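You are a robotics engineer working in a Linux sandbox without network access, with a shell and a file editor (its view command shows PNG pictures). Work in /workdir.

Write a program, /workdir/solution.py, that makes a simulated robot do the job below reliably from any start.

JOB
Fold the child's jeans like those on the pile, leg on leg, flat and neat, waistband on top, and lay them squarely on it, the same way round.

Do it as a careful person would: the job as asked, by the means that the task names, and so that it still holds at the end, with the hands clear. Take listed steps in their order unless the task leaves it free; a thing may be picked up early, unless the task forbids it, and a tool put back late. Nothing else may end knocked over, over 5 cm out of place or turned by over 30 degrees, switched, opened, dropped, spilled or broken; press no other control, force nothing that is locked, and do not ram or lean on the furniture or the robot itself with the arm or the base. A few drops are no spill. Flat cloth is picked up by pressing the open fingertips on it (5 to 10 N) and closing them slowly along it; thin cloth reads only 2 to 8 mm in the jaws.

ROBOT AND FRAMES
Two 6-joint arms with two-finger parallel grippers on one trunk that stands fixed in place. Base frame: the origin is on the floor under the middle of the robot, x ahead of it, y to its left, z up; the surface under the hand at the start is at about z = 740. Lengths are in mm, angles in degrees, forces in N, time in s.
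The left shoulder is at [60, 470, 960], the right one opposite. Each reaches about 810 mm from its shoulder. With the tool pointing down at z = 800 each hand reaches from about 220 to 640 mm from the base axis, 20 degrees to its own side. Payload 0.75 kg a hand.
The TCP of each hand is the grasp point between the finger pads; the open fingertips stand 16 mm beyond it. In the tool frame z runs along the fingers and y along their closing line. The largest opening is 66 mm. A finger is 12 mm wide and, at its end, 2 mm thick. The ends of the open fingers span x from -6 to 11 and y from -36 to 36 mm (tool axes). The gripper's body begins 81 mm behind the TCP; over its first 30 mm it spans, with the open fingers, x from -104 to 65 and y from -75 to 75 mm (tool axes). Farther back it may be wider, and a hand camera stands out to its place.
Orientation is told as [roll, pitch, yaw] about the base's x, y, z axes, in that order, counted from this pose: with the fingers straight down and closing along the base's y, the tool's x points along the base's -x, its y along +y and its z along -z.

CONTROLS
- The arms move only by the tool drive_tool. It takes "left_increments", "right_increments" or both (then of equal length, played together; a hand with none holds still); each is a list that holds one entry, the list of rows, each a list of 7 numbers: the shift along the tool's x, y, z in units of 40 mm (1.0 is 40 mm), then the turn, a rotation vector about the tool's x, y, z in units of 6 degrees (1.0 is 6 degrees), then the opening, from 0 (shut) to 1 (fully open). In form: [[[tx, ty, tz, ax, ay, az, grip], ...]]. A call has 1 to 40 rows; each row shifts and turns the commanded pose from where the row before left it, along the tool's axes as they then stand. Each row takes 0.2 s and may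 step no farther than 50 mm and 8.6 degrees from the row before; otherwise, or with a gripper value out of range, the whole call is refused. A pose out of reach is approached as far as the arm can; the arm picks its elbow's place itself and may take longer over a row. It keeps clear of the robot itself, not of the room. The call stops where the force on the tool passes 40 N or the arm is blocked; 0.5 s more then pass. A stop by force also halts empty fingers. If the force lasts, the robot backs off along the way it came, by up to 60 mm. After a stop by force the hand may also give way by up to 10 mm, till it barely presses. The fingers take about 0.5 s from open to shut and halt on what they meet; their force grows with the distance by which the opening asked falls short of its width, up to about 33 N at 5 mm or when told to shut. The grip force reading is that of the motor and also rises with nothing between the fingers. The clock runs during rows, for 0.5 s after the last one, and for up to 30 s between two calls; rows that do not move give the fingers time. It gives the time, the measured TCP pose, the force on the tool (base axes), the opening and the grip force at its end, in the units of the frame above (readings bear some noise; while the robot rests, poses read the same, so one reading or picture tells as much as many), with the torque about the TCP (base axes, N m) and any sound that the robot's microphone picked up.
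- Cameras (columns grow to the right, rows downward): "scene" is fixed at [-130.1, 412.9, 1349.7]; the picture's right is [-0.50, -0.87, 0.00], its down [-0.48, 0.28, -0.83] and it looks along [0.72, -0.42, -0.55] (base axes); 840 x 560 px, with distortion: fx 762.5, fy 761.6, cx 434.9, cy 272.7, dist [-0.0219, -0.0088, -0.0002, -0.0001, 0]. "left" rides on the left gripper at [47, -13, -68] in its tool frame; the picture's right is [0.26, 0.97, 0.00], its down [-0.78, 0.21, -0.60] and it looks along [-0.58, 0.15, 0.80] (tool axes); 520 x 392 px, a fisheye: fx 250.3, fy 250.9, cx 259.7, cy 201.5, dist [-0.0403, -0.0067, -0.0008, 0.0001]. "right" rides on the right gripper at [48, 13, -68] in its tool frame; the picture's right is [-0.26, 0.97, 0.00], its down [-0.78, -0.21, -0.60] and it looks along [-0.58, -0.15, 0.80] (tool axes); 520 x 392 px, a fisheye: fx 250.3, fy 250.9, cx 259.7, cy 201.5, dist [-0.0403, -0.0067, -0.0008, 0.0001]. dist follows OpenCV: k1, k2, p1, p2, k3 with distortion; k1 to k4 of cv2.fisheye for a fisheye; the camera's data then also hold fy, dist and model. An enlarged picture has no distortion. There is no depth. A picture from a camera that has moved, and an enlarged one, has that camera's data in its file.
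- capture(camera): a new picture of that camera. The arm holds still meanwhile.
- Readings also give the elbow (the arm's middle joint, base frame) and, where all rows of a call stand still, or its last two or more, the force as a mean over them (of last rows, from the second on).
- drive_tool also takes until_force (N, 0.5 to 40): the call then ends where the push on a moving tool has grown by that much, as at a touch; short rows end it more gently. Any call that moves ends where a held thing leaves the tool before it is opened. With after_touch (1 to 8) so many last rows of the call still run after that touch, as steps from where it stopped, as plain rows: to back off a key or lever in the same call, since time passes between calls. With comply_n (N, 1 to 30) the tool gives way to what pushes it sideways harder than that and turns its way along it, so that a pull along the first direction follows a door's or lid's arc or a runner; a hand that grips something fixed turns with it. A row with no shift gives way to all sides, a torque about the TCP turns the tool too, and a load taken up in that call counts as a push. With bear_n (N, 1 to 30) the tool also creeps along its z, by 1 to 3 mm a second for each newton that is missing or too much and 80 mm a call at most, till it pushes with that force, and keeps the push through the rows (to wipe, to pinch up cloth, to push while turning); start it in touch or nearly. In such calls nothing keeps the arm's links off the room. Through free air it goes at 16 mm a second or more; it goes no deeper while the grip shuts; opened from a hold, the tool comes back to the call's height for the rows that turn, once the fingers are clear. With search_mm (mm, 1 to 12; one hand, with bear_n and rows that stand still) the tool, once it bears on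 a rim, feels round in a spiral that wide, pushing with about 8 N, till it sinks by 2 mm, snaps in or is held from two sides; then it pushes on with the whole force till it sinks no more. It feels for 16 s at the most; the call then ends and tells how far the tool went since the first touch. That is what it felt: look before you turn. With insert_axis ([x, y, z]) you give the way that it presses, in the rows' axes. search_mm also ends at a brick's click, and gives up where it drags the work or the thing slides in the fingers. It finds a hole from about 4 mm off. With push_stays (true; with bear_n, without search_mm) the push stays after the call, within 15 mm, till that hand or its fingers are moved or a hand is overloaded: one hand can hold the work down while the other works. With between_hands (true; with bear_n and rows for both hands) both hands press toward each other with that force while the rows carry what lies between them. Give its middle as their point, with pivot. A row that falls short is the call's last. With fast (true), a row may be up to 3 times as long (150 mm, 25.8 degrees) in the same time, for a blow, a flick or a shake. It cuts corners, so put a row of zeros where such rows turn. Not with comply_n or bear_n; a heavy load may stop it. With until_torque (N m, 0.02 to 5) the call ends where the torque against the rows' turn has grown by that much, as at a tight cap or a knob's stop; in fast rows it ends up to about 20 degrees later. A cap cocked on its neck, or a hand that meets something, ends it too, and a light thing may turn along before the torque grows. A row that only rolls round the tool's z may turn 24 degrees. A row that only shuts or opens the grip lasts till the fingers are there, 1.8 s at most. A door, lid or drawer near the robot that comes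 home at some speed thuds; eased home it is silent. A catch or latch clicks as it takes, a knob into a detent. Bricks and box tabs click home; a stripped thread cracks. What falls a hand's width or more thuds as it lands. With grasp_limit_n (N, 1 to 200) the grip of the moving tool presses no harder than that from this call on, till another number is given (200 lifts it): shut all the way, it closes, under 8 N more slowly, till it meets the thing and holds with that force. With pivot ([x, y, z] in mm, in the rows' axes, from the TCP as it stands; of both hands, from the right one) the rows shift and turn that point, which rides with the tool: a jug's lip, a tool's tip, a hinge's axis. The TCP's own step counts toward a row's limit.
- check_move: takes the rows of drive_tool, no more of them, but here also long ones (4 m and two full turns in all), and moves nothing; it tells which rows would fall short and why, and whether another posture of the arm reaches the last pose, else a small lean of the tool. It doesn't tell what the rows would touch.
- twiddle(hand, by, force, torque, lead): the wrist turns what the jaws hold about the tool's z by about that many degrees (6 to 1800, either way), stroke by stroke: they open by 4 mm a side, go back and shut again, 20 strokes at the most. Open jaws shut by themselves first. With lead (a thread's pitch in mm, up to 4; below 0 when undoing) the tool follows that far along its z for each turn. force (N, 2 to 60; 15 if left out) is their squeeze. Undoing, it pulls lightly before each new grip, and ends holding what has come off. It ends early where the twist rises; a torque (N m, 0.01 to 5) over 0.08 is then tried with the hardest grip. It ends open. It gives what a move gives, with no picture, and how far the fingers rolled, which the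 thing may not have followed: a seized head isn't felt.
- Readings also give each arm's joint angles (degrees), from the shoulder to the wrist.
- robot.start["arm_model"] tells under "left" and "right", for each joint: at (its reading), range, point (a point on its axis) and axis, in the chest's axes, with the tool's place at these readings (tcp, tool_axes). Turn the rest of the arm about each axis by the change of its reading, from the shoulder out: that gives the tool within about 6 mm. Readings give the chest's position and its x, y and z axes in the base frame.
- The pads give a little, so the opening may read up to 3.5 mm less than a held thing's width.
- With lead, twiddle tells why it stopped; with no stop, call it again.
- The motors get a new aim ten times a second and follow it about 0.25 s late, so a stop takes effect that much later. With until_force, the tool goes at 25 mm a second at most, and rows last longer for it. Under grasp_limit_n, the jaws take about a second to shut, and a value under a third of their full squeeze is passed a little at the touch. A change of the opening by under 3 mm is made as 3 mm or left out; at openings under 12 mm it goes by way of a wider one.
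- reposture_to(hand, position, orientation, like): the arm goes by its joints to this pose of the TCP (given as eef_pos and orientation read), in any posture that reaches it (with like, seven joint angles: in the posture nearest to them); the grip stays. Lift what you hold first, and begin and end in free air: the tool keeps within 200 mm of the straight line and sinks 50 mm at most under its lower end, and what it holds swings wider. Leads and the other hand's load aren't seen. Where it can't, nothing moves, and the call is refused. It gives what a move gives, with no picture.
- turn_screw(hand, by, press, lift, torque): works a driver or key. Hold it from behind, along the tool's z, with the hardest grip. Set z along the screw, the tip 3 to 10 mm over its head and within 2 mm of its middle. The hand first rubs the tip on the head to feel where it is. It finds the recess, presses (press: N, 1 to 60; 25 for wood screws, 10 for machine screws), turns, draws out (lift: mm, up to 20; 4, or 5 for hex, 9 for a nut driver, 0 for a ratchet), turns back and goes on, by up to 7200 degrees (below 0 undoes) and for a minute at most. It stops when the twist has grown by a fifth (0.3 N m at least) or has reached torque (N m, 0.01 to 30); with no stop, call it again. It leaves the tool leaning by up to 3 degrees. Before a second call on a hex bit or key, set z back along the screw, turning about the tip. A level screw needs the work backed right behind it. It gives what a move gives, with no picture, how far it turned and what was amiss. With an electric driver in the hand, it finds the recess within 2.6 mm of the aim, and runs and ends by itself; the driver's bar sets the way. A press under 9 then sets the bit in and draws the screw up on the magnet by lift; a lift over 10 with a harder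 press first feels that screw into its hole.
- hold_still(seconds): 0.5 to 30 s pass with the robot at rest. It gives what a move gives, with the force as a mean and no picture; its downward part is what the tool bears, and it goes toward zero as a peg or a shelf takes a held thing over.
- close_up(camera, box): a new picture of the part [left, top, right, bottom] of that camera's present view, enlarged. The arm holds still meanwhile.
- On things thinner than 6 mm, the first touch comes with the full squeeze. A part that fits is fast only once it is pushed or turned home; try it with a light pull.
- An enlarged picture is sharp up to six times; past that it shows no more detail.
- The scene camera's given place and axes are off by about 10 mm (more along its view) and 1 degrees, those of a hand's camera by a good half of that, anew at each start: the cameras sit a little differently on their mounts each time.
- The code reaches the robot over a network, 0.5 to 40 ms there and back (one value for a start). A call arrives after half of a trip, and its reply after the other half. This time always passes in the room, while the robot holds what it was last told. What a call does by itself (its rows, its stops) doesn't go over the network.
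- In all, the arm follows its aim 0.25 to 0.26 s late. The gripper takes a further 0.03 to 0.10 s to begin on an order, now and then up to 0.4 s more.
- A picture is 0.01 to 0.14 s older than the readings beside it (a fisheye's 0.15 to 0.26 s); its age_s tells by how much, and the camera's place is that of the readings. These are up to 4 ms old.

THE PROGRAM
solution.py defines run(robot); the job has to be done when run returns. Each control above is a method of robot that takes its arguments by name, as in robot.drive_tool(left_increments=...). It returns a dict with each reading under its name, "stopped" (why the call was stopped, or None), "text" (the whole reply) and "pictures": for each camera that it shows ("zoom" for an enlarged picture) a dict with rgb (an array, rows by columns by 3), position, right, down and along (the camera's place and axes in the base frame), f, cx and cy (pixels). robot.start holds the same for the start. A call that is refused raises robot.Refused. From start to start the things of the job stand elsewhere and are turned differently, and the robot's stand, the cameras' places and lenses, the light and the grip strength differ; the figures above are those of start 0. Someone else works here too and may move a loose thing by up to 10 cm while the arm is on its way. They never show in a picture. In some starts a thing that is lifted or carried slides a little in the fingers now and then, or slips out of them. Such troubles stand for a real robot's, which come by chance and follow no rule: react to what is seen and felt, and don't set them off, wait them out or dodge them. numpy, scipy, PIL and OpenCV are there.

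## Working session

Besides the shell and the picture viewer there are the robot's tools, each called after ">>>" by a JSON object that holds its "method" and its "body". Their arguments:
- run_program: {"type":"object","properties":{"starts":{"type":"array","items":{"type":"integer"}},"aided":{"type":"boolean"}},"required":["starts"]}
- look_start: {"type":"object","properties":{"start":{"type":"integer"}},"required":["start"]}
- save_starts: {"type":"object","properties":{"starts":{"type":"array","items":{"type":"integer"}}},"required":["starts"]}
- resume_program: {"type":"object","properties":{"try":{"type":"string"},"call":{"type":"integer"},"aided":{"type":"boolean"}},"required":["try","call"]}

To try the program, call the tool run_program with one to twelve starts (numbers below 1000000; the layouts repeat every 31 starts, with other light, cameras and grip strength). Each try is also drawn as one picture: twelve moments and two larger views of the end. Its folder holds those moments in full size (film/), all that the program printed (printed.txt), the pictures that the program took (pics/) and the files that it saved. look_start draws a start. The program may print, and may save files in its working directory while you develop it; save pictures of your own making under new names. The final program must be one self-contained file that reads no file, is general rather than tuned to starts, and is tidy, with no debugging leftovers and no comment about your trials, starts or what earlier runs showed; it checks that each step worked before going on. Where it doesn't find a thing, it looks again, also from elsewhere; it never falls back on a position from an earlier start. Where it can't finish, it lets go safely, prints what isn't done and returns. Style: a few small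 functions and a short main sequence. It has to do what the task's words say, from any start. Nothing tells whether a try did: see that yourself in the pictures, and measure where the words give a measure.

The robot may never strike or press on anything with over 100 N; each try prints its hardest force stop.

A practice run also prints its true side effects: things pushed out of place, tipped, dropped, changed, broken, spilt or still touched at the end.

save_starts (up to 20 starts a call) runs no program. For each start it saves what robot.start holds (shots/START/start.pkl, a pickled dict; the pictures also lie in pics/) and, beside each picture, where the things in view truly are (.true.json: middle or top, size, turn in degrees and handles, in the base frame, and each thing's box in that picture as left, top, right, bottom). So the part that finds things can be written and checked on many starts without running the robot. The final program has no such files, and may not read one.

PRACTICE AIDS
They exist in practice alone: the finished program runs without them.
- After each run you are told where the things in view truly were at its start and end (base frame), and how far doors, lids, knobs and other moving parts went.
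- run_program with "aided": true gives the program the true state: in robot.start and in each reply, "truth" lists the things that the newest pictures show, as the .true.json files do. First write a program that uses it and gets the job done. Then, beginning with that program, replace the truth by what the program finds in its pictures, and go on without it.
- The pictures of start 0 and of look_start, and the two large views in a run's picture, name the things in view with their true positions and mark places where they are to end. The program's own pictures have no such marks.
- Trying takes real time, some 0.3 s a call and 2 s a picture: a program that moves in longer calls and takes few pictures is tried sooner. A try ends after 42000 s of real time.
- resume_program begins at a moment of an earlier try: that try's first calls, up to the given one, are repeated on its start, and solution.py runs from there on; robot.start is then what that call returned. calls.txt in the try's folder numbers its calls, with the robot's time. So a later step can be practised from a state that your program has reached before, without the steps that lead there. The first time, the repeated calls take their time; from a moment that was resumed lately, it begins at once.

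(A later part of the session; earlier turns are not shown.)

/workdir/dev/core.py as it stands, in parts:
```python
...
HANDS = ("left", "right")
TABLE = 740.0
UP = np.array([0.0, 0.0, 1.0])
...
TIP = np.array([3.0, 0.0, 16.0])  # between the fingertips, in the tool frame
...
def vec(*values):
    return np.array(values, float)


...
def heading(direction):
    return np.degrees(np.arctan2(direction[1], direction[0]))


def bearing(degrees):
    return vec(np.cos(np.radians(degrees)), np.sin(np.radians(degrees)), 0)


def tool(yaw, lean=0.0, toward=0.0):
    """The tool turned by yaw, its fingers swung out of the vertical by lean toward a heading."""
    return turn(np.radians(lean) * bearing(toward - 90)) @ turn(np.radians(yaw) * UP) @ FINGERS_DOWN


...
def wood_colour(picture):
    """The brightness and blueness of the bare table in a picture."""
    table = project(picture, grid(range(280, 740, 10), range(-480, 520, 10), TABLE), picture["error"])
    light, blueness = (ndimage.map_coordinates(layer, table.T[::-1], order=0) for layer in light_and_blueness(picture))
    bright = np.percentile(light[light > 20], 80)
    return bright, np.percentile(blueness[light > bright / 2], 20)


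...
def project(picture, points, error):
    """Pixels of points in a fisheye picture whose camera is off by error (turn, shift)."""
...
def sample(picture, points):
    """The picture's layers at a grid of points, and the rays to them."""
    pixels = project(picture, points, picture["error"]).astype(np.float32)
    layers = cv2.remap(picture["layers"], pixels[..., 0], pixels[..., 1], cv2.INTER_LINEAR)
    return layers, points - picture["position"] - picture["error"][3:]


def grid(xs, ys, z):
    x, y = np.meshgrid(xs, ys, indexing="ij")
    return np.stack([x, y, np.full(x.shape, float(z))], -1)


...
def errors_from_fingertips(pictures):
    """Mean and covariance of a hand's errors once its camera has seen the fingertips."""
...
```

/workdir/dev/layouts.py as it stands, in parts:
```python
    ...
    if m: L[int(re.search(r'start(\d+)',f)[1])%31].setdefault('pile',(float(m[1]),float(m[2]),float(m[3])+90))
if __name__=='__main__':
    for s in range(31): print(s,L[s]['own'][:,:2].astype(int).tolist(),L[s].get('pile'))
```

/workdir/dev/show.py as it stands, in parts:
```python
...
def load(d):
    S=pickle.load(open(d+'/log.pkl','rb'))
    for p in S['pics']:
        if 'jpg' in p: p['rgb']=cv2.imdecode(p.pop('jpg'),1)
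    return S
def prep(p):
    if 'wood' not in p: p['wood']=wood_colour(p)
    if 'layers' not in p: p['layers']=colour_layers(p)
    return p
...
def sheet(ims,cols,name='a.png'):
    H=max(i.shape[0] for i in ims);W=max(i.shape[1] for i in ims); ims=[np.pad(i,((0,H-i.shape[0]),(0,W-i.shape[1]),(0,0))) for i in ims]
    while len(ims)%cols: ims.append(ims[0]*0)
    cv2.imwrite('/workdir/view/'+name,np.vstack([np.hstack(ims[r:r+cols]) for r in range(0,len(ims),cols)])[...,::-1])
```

View /workdir/view/a.png

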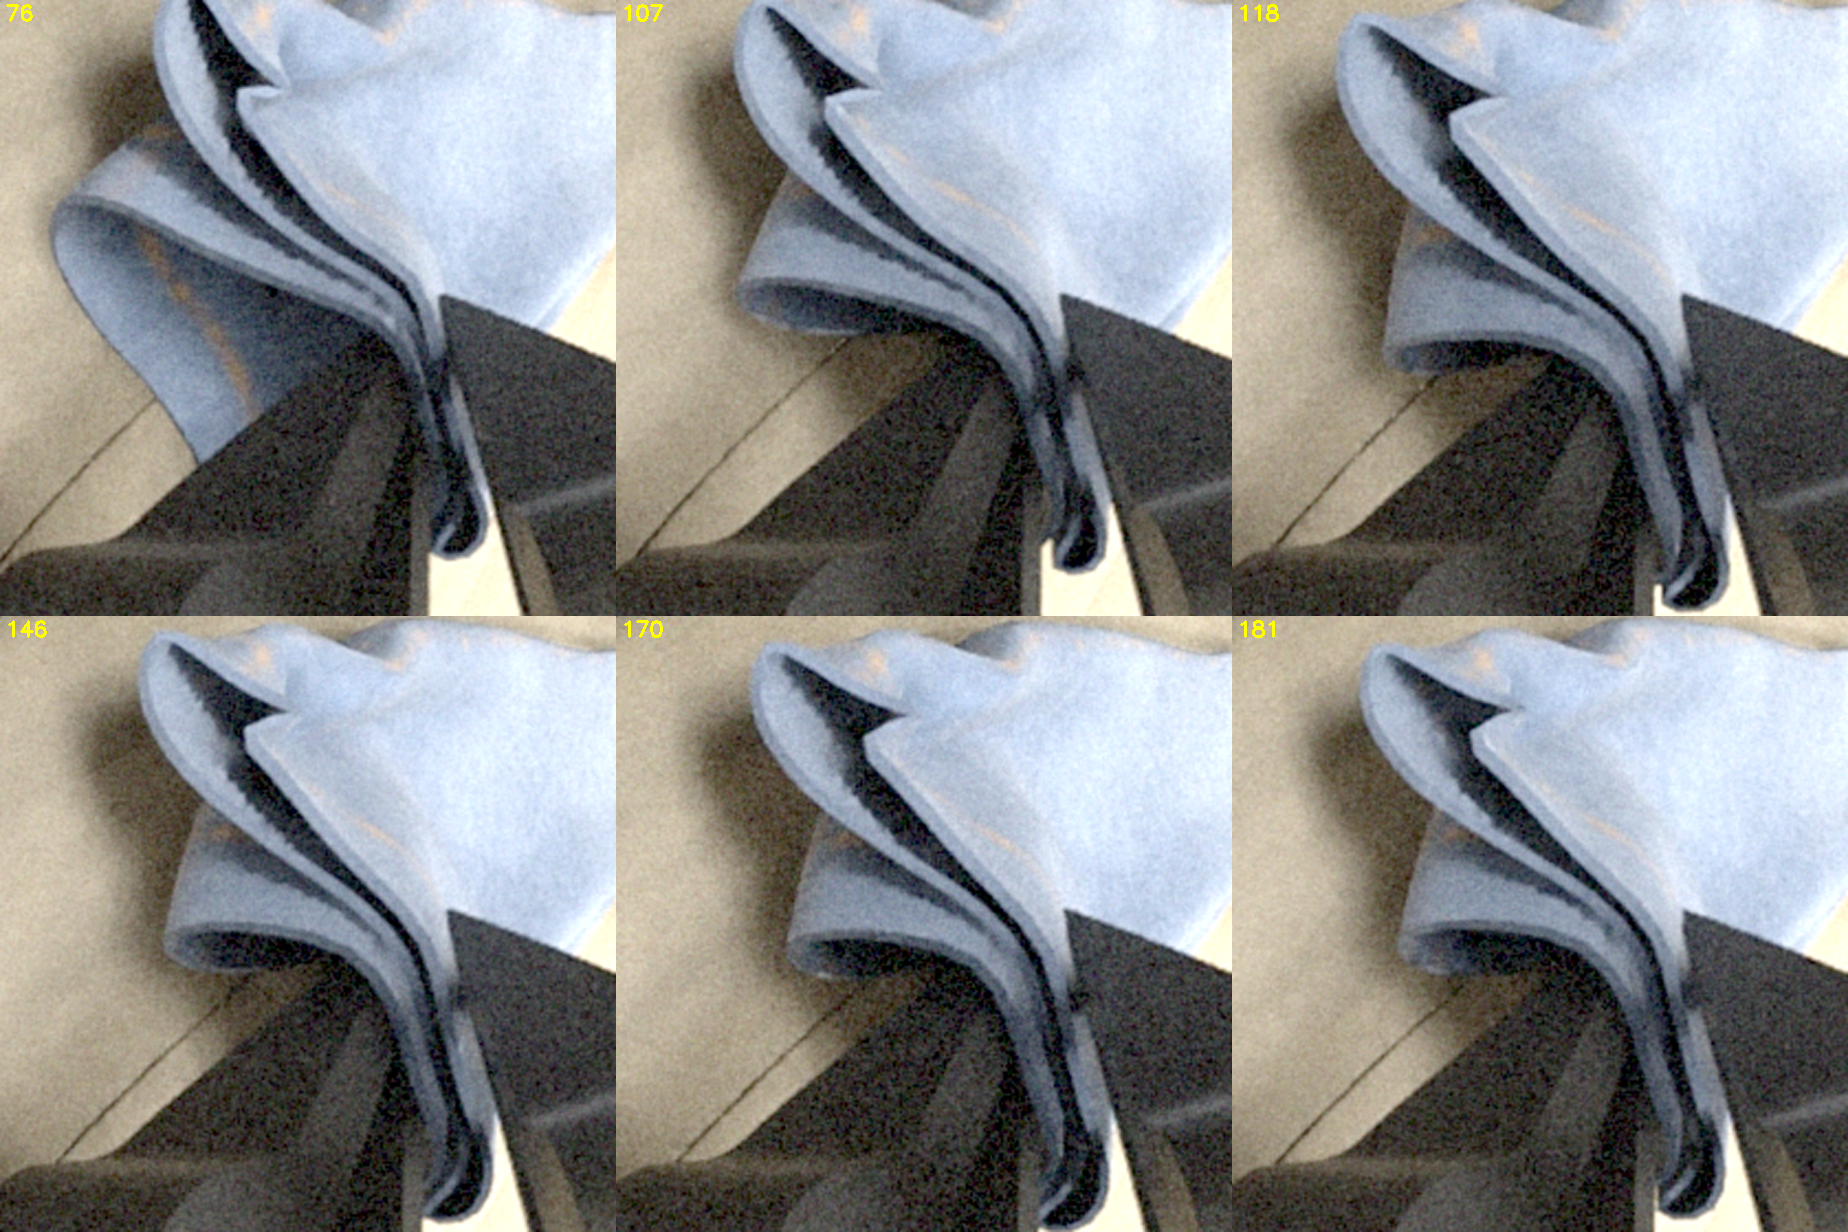

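```bash
cd /workdir/dev; cat show.py | head -40; cat build.sh final.sh; cat e0.py | head -80; grep -n "dev$" job.py | head -60; python3 hang.py 040,042
```

```text
import sys; sys.path.insert(0,'/workdir/dev')
from core import *
import pickle,glob,os
np.set_printoptions(suppress=True,linewidth=200,precision=1)
def load(d):
    S=pickle.load(open(d+'/log.pkl','rb'))
    for p in S['pics']:
        if 'jpg' in p: p['rgb']=cv2.imdecode(p.pop('jpg'),1)
    return S
def prep(p):
    if 'wood' not in p: p['wood']=wood_colour(p)
    if 'layers' not in p: p['layers']=colour_layers(p)
    return p
def rgbview(pics,z,B,res,marks=(),label=''):
    P=grid(np.arange(B[1],B[0],-res),np.arange(B[3],B[2],-res),z); tot=0;cov=1e-9
    for p in pics:
        prep(p)
        px=project(p,P,p['error']).astype(np.float32); l,rays=sample(p,P)
        im=cv2.remap(p['rgb'],px[...,0],px[...,1],cv2.INTER_CUBIC).astype(np.float32); im*=140/np.percentile(p['rgb'].mean(2),80)
        w=((l[...,2]>0.99)+1e-3)*(rays[...,2]/np.linalg.norm(rays,axis=-1))**16/np.linalg.norm(rays,axis=-1)**2*1e5
        tot=tot+im*w[...,None]; cov=cov+w[...,None]
    im=np.clip(tot/cov*1.15,0,255).astype(np.uint8)
    for x in range(int(np.ceil(B[0]/50))*50,int(B[1]),50):
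        r=int((B[1]-x)/res); cv2.putText(im,str(x),(2,r+4),0,0.35,(255,255,0),1)
        for y in range(int(np.ceil(B[2]/50))*50,int(B[3]),50): cv2.circle(im,(int((B[3]-y)/res),r),1,(255,0,0),-1)
    for y in range(int(np.ceil(B[2]/100))*100,int(B[3]),100): cv2.putText(im,str(y),(int((B[3]-y)/res)-12,10),0,0.35,(255,255,0),1)
    for q in marks: cv2.circle(im,(int((B[3]-q[1])/res),int((B[1]-q[0])/res)),2,(255,0,255),-1)
    cv2.putText(im,label,(30,28),0,0.5,(0,0,0),2)
    return im
def sheet(ims,cols,name='a.png'):
    H=max(i.shape[0] for i in ims);W=max(i.shape[1] for i in ims); ims=[np.pad(i,((0,H-i.shape[0]),(0,W-i.shape[1]),(0,0))) for i in ims]
    while len(ims)%cols: ims.append(ims[0]*0)
    cv2.imwrite('/workdir/view/'+name,np.vstack([np.hstack(ims[r:r+cols]) for r in range(0,len(ims),cols)])[...,::-1])
#!/bin/bash
# build.sh eN [state] -> solution.py
cd /workdir; python3 - > dev/keys.py <<'P'
import glob,pickle
K={}
for f in glob.glob('shots/*/start.pkl'):
    s=pickle.load(open(f,'rb')); K[(s['left_eef_pos'][0],s['right_eef_pos'][0])]=int(f.split('/')[1])
print('\nKEYS =',K)
P
cat dev/core.py dev/see.py dev/job.py dev/dbg.py dev/keys.py ${2:+dev/state.py} dev/$1.py > solution.py; python3 -c "import solution" && echo built; date
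#!/bin/bash
cd /workdir; cat dev/head.py dev/core.py dev/see.py dev/job.py | grep -v '# dev$' > solution.py; python3 -c "import solution" && echo built; wc -l solution.py; awk 'length>120{print FILENAME": "FNR": "length}' solution.py; date
INJECT = None
VAR = {}
def once(name):
    global INJECT
    if INJECT == name:
        INJECT = None; log('INJECTED', name); return True
35:    tag("survey")  # dev
42:        note("misfit", (misfit * 100).astype(int), {h: np.r_[np.degrees(e[:6])] for h, e in errors.items()})  # dev
52:    tag("pile")  # dev
55:    seen("pile", pile); note("mark", waistband_mark(pictures, pile))  # dev
69:        seen("jeans", guess)  # dev
79:    seen("end of strip", found); note("moved by", *strip.place_of(placed.origin), "turn", placed.direction - strip.direction)  # dev
96:    note("pile from left", shift[:2], "turn", swing, "gap", size_gap(now, before), "abs", (now.middle() - pile.middle())[:2])  # dev
122:    note("edge miss", miss, "bare%", 100 * bare_share(picture, cloth)); SAVE["marks"].setdefault(SAVE["tag"], []).extend([edge, edge + miss * bearing(outward)])  # dev
172:    [arms.picture(h) for h in spots]  # dev
173:    return {h: at for h, at in held.items() if arms.width(h) > 1 and not once("miss " + h)}  # dev
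230:    arms.picture(hand); note(hand, "scooped", *cloth.place_of(arms.pose(hand)[0] + miss * ahead), "swerve", direction - outward - 180, "w", arms.width(hand))  # dev
251:        note("LAYER LEFT")  # dev
263:    tag("back off")  # dev
299:            note(hand, "back", np.linalg.norm(spot - spots[0][0]), "turn", outward - spots[0][1], "lean", np.degrees(np.arccos(-pose[1][2, 2])))  # dev
318:    tag("room")  # dev
328:    tag("pinch1")  # dev
333:    tag("fold1")  # dev
338:        note(hand, "held", u, v, "slant", slant, "lean", np.degrees(np.linalg.norm(upright)))  # dev
351:    [arms.picture(h) for h in HANDS]  # dev
354:    tag("strip")  # dev
368:    arms.picture(hand)  # dev
387:            tag("hem")  # dev
392:            note("HEM TROUBLE", trouble)  # dev
400:    note("room", room)  # dev
403:    tag("fold2")  # dev
418:    tag("doubled")  # dev
423:    tag("fold3")  # dev
430:    tag("waist")  # dev
444:    tag("scoop")  # dev
451:    note("pushed", pushed, "before", before); tag("carry")  # dev
466:    tag("lay")  # dev
475:    arms.picture("left")  # dev
478:    arms.picture("left"); note("release lean", np.degrees(np.arcsin(-path[-1][1][:, 2] @ pile.along))); tag("release")  # dev
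494:    tag("end")  # dev
498:    seen("end", Outline(min(patches, key=lambda patch: patch[:, 1].mean()), pile.direction)); note("over", -np.percentile(u, 1), np.percentile(u, 99) - pile.length, np.percentile(np.abs(v), 98) - pile.width / 2); tag("side"); arms.picture("left")  # dev
508:    seen("jeans", jeans); note("wall", wall); SAVE["wall"] = wall  # dev
515:    if once("stop after legs"): return 0  # dev
519:    tag("packet")  # dev
538:            note("TROUBLE", trouble)  # dev
[0.0, 0.0, 0.0, 0.0, 0.0, 0.0, 0.0, 0.0, 0.0, 0.0, 0.0, 0.0, 0.0, 0.0, 0.0, 0.0, 0.0, 0.04, 0.76, 0.79, 0.8, 0.84, 0.86, 0.95]
```

View /workdir/view/a.png

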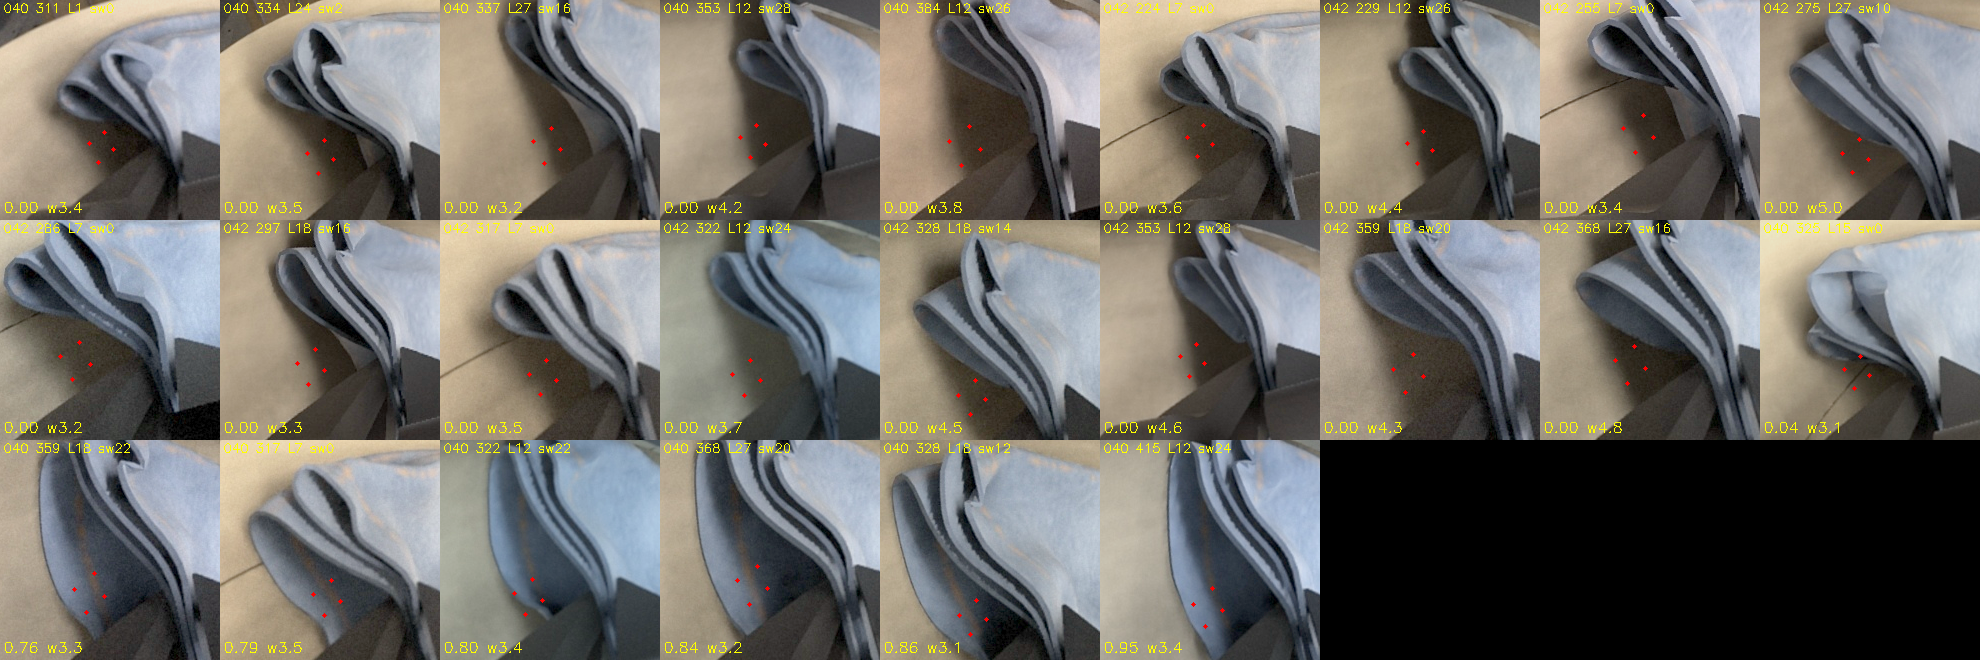

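```bash
cd /workdir/dev && cat > post.py <<'E'
# post.py : all pictures taken after an end scoop in the unaided runs -> /tmp/post.pkl
from show import *
import json
exec(open('see.py').read())
MOUNT={'left':(vec(47,-13,-68),[[0.26,0.97,0],[-0.78,0.21,-0.60],[-0.58,0.15,0.80]]),'right':(vec(48,13,-68),[[-0.26,0.97,0],[-0.78,-0.21,-0.60],[-0.58,-0.15,0.80]])}
def rd(f,hand):
    p=json.load(open(f[:-4]+'.json')); p={k:(np.array(v) if isinstance(v,list) else v) for k,v in p.items()}
    p['rgb']=cv2.imread(f)[...,::-1].copy(); p['hand']=hand; p['error']=np.zeros(6); p['file']=f
    return p
def nominal(p,hand):
    q=dict(p); M=Rotation.from_matrix(np.transpose(MOUNT[hand][1])).as_matrix()
    axes=scooping(hand,0,59); tip=vec(400,0,TABLE+H[hand]); tcp=tip-axes@TIP
    q['position']=tcp+axes@MOUNT[hand][0]; q['right'],q['down'],q['along']=(axes@M).T
    q['tool']=(tcp,axes); q['tip']=(tip,axes); q['motions']=np.hstack([np.zeros((6,6)),block_diag(axes,axes)]); return q
def scooping(hand,direction,lean): return tool(direction+(90 if hand=='left' else -90),lean,direction)
H={'left':29,'right':29}
out=[]
for run in ('043','044','045'):
  for d in sorted(glob.glob(f'/workdir/runs/{run}_*')):
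    for hand in HANDS:
        P=[rd(f,hand) for f in sorted(glob.glob(d+f'/pics/*_{hand}.png'))[1:]]
        wood=np.median([wood_colour(p) for p in P[:9]],axis=0)
        mean,_=errors_from_fingertips([nominal(p,hand) for p in P[:7]])
        for i,p in enumerate(P):
            g=p['rgb'].mean(2); shut=max(g[235:275,200:235].mean(),g[235:275,295:330].mean())<0.4*wood[0]
            if p['position'][2]<870 and abs(p['right'][2])>0.7 and shut:
                q=nominal(p,hand); q['error']=q['motions']@mean; q['wood']=wood; q['start']=int(d.split('start')[-1])
                n=P[i+1] if i+1<len(P) else None
                q['again']=bool(n is not None and n['position'][2]<880 and abs(n['right'][2])>0.7 and np.linalg.norm(n['position']-p['position'])<70)
                out.append(q)
pickle.dump(out,open('/tmp/post.pkl','wb'))
print(len(out),[(q['start'],q['hand']) for q in out if q['again']])
E
python3 post.py
python3 - <<'E'
import sys; sys.path.insert(0,'/workdir/dev')
from show import *
for run in ('040','042'):
  for d in sorted(glob.glob(f'/workdir/runs/{run}_*'))[:12]:
    S=pickle.load(open(d+'/log.pkl','rb'))
    o=[]
    for t in ('waist','hem'):
        p=[p for p in S['pics'] if p['tag']==t][-1]; tip,axes=p['tip']; o.append((t,p['hand'],round(tip[2]-TABLE,1),round(np.degrees(np.arccos(-axes[2,2])),1)))
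    print(d[-8:],o)
E
```

```text
75 [(2051, 'left'), (2053, 'right'), (2054, 'right'), (2054, 'right'), (2060, 'right'), (2063, 'left'), (2069, 'right'), (2069, 'right'), (2069, 'right'), (2069, 'right'), (2072, 'right'), (2072, 'right'), (2072, 'right'), (2072, 'right'), (2072, 'right'), (2072, 'right'), (2072, 'right'), (2082, 'left')]
start311 [('waist', 'left', np.float64(30.3), np.float64(59.4)), ('hem', 'right', np.float64(32.1), np.float64(59.6))]
start317 [('waist', 'left', np.float64(28.8), np.float64(59.0)), ('hem', 'right', np.float64(29.6), np.float64(58.7))]
start322 [('waist', 'left', np.float64(30.4), np.float64(58.8)), ('hem', 'right', np.float64(30.6), np.float64(59.5))]
start325 [('waist', 'left', np.float64(29.9), np.float64(59.4)), ('hem', 'right', np.float64(30.2), np.float64(59.8))]
start328 [('waist', 'left', np.float64(29.5), np.float64(59.4)), ('hem', 'right', np.float64(31.4), np.float64(59.5))]
start334 [('waist', 'left', np.float64(31.1), np.float64(58.8)), ('hem', 'right', np.float64(32.3), np.float64(59.5))]
start337 [('waist', 'left', np.float64(29.4), np.float64(58.8)), ('hem', 'right', np.float64(30.4), np.float64(59.3))]
start353 [('waist', 'left', np.float64(31.5), np.float64(58.9)), ('hem', 'right', np.float64(30.4), np.float64(59.7))]
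start359 [('waist', 'left', np.float64(30.2), np.float64(59.1)), ('hem', 'right', np.float64(30.9), np.float64(59.6))]
start368 [('waist', 'left', np.float64(28.1), np.float64(58.7)), ('hem', 'right', np.float64(30.9), np.float64(59.7))]
start384 [('waist', 'left', np.float64(30.7), np.float64(59.0)), ('hem', 'right', np.float64(30.0), np.float64(59.8))]
start415 [('waist', 'left', np.float64(31.0), np.float64(59.2)), ('hem', 'right', np.float64(28.5), np.float64(59.6))]
start224 [('waist', 'left', np.float64(29.3), np.float64(59.9)), ('hem', 'right', np.float64(31.8), np.float64(59.7))]
start229 [('waist', 'left', np.float64(31.9), np.float64(59.2)), ('hem', 'right', np.float64(30.2), np.float64(59.5))]
start255 [('waist', 'left', np.float64(29.8), np.float64(59.4)), ('hem', 'right', np.float64(31.5), np.float64(59.8))]
start275 [('waist', 'left', np.float64(31.8), np.float64(59.4)), ('hem', 'right', np.float64(32.7), np.float64(59.7))]
start286 [('waist', 'left', np.float64(29.5), np.float64(59.6)), ('hem', 'right', np.float64(32.5), np.float64(59.8))]
start297 [('waist', 'left', np.float64(30.0), np.float64(59.3)), ('hem', 'right', np.float64(30.0), np.float64(59.3))]
start317 [('waist', 'left', np.float64(29.9), np.float64(59.6)), ('hem', 'right', np.float64(32.6), np.float64(59.7))]
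start322 [('waist', 'left', np.float64(30.0), np.float64(59.2)), ('hem', 'right', np.float64(31.4), np.float64(59.6))]
start328 [('waist', 'left', np.float64(31.3), np.float64(59.8)), ('hem', 'right', np.float64(31.3), np.float64(59.5))]
start353 [('waist', 'left', np.float64(32.0), np.float64(59.6)), ('hem', 'right', np.float64(31.4), np.float64(59.6))]
start359 [('waist', 'left', np.float64(30.5), np.float64(59.4)), ('hem', 'right', np.float64(32.0), np.float64(59.8))]
start368 [('waist', 'left', np.float64(29.4), np.float64(59.0)), ('hem', 'right', np.float64(32.8), np.float64(59.4))]
```

```bash
cd /workdir/dev && sed -i "s/H={'left':29,'right':29}/H={'left':30.5,'right':31}/; s/<0.4\*wood\[0\]/<0.5*wood[0]/" post.py && python3 post.py && cat > post2.py <<'E'
from show import *
exec(open('see.py').read())
Q=pickle.load(open('/tmp/post.pkl','rb'))
def pts(p,a,b):
    tip,axes=p['tip']; ahead,aside=bearing(heading(axes[:,2])),bearing(heading(axes[:,0]))
    return tip*[1,1,0]+grid(range(*a),range(*b),TABLE+1)@[ahead,aside,UP]
def share(p,a,b): return sample(p,pts(p,a,b))[0][...,0].mean()
def draw(p,boxes,txt):
    im=(np.clip(p['rgb']/np.percentile(p['rgb'],96),0,1)**0.6*235).astype(np.uint8)
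    for (a,b),c in zip(boxes,((255,0,0),(0,255,0))):
        px=project(p,pts(p,a,b),p['error']); cv2.polylines(im,[np.array([px[0,0],px[0,-1],px[-1,-1],px[-1,0]]).astype(np.int32)],True,c,1)
    if p['hand']=='left': im=im[:,::-1]
    im=im[40:270,60:290].copy(); cv2.putText(im,f"{p['start']} {p['hand'][0]} {'AGAIN' if p.get('again') else ''}",(3,12),0,.45,(255,255,0),1); cv2.putText(im,txt,(3,222),0,.5,(255,255,0),1); return im
OLD=((-22,-11),(3,14))
if __name__=='__main__':
    NEW=eval(sys.argv[1])
    for p in Q: prep(p); p['s']=share(p,*OLD); p['n']=share(p,*NEW)
    S=sorted([p for p in Q if p['again'] or p['s']>0.03 or p['n']>0.03],key=lambda p:p['s'])
    print(len(Q),len(S))
    sheet([draw(p,(OLD,NEW),f"{p['s']:.2f} {p['n']:.2f}") for p in S][-40:],8)
E
python3 post2.py "((-29,-20),(0,7))"
```

```text
85 [(2051, 'left'), (2053, 'right'), (2054, 'right'), (2054, 'right'), (2060, 'right'), (2063, 'left'), (2069, 'right'), (2069, 'right'), (2069, 'right'), (2069, 'right'), (2070, 'right'), (2072, 'right'), (2072, 'right'), (2072, 'right'), (2072, 'right'), (2072, 'right'), (2072, 'right'), (2072, 'right'), (2082, 'left')]
85 23
```

View /workdir/view/a.png

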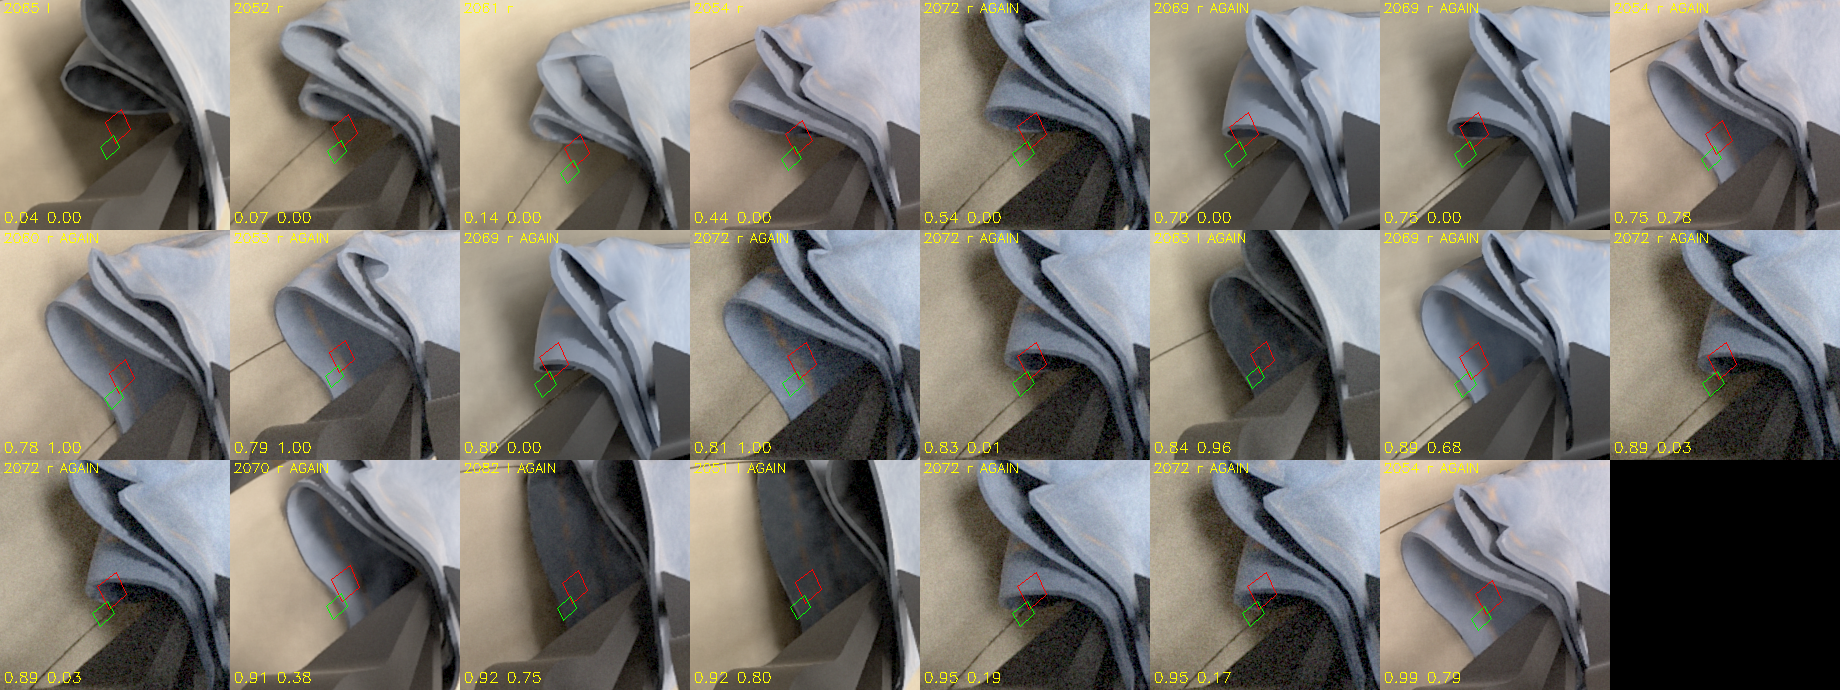

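```bash
cd /workdir/dev && cat > post3.py <<'E'
from post2 import *
D=[]
for run in ('036','038','039','040','041','042'):
  for d in sorted(glob.glob(f'/workdir/runs/{run}_*')):
    try: S=pickle.load(open(d+'/log.pkl','rb'))
    except Exception: continue
    for p in S['pics']:
        if p['tag'] in ('waist','hem','room') and 'tip' in p and p['tip'][0][2]<TABLE+38 and abs(np.degrees(np.arccos(-p['tip'][1][2,2]))-59)<4:
            p['rgb']=cv2.imdecode(p.pop('jpg'),1); prep(p); g=p['rgb'].mean(2)
            if max(g[235:275,200:235].mean(),g[235:275,295:330].mean())<0.5*p['wood'][0]:
                p['start']=run+'/'+d.split('start')[-1]; D.append(p)
for p in Q: prep(p)
first=set()
for p in Q:
    p['true']=p['again'] and not (p['start'] in (2069,2072) and p['start'] in first)
    if p['again']: first.add(p['start'])
for p in D: p['true']=share(p,*OLD)>0.4
A=Q+D
for p in A: p['map']=sample(p,pts(p,(-40,-5),(-12,20)))[0][...,0]
M=np.array([p['map'] for p in A]); T=np.array([p['true'] for p in A]); print(len(A),T.sum())
R=[]
for a in range(-34,-14):
  for n in (6,8,10,12):
    for b in range(-8,8):
      for m in (5,7,9):
        if a+n>-5: continue
        s=M[:,a+40:a+40+n,b+12:b+12+m].mean((1,2)); R.append((s[T].min()-s[~T].max(),s[T].min(),s[~T].max(),a,a+n,b,b+m))
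for r in sorted(R)[::-1][:15]: print(np.round(r,2).tolist())
NEW=eval(sys.argv[1]) if len(sys.argv)>1 else (lambda r:((r[3],r[4]),(r[5],r[6])))(max(R))
for p in A: p['n']=share(p,*NEW); p['s']=share(p,*OLD)
S=sorted([p for p in A if not p['true']],key=lambda p:p['n'])[-16:]+sorted([p for p in A if p['true']],key=lambda p:p['n'])[:24]
sheet([draw(p,(OLD,NEW),f"{p['s']:.2f} {p['n']:.2f} {'T' if p['true'] else ''}") for p in S],8)
E
python3 post3.py
```

```text
222 34
[0.55, 0.67, 0.13, -15.0, -7.0, -7.0, -2.0]
[0.52, 0.59, 0.07, -15.0, -9.0, -7.0, -2.0]
[0.5, 0.72, 0.22, -15.0, -5.0, -7.0, -2.0]
[0.49, 0.58, 0.08, -16.0, -8.0, -7.0, -2.0]
[0.49, 0.56, 0.07, -15.0, -7.0, -8.0, -3.0]
[0.48, 0.61, 0.13, -15.0, -5.0, -8.0, -3.0]
[0.48, 0.63, 0.15, -16.0, -6.0, -7.0, -2.0]
[0.47, 0.66, 0.2, -16.0, -8.0, -6.0, -1.0]
[0.46, 0.53, 0.07, -16.0, -6.0, -8.0, -3.0]
[0.45, 0.64, 0.19, -15.0, -7.0, -8.0, -1.0]
[0.45, 0.53, 0.08, -15.0, -9.0, -8.0, -3.0]
[0.45, 0.55, 0.1, -17.0, -7.0, -7.0, -2.0]
[0.44, 0.72, 0.28, -16.0, -6.0, -6.0, -1.0]
[0.44, 0.5, 0.06, -16.0, -10.0, -7.0, -2.0]
[0.44, 0.57, 0.13, -16.0, -10.0, -6.0, -1.0]
```

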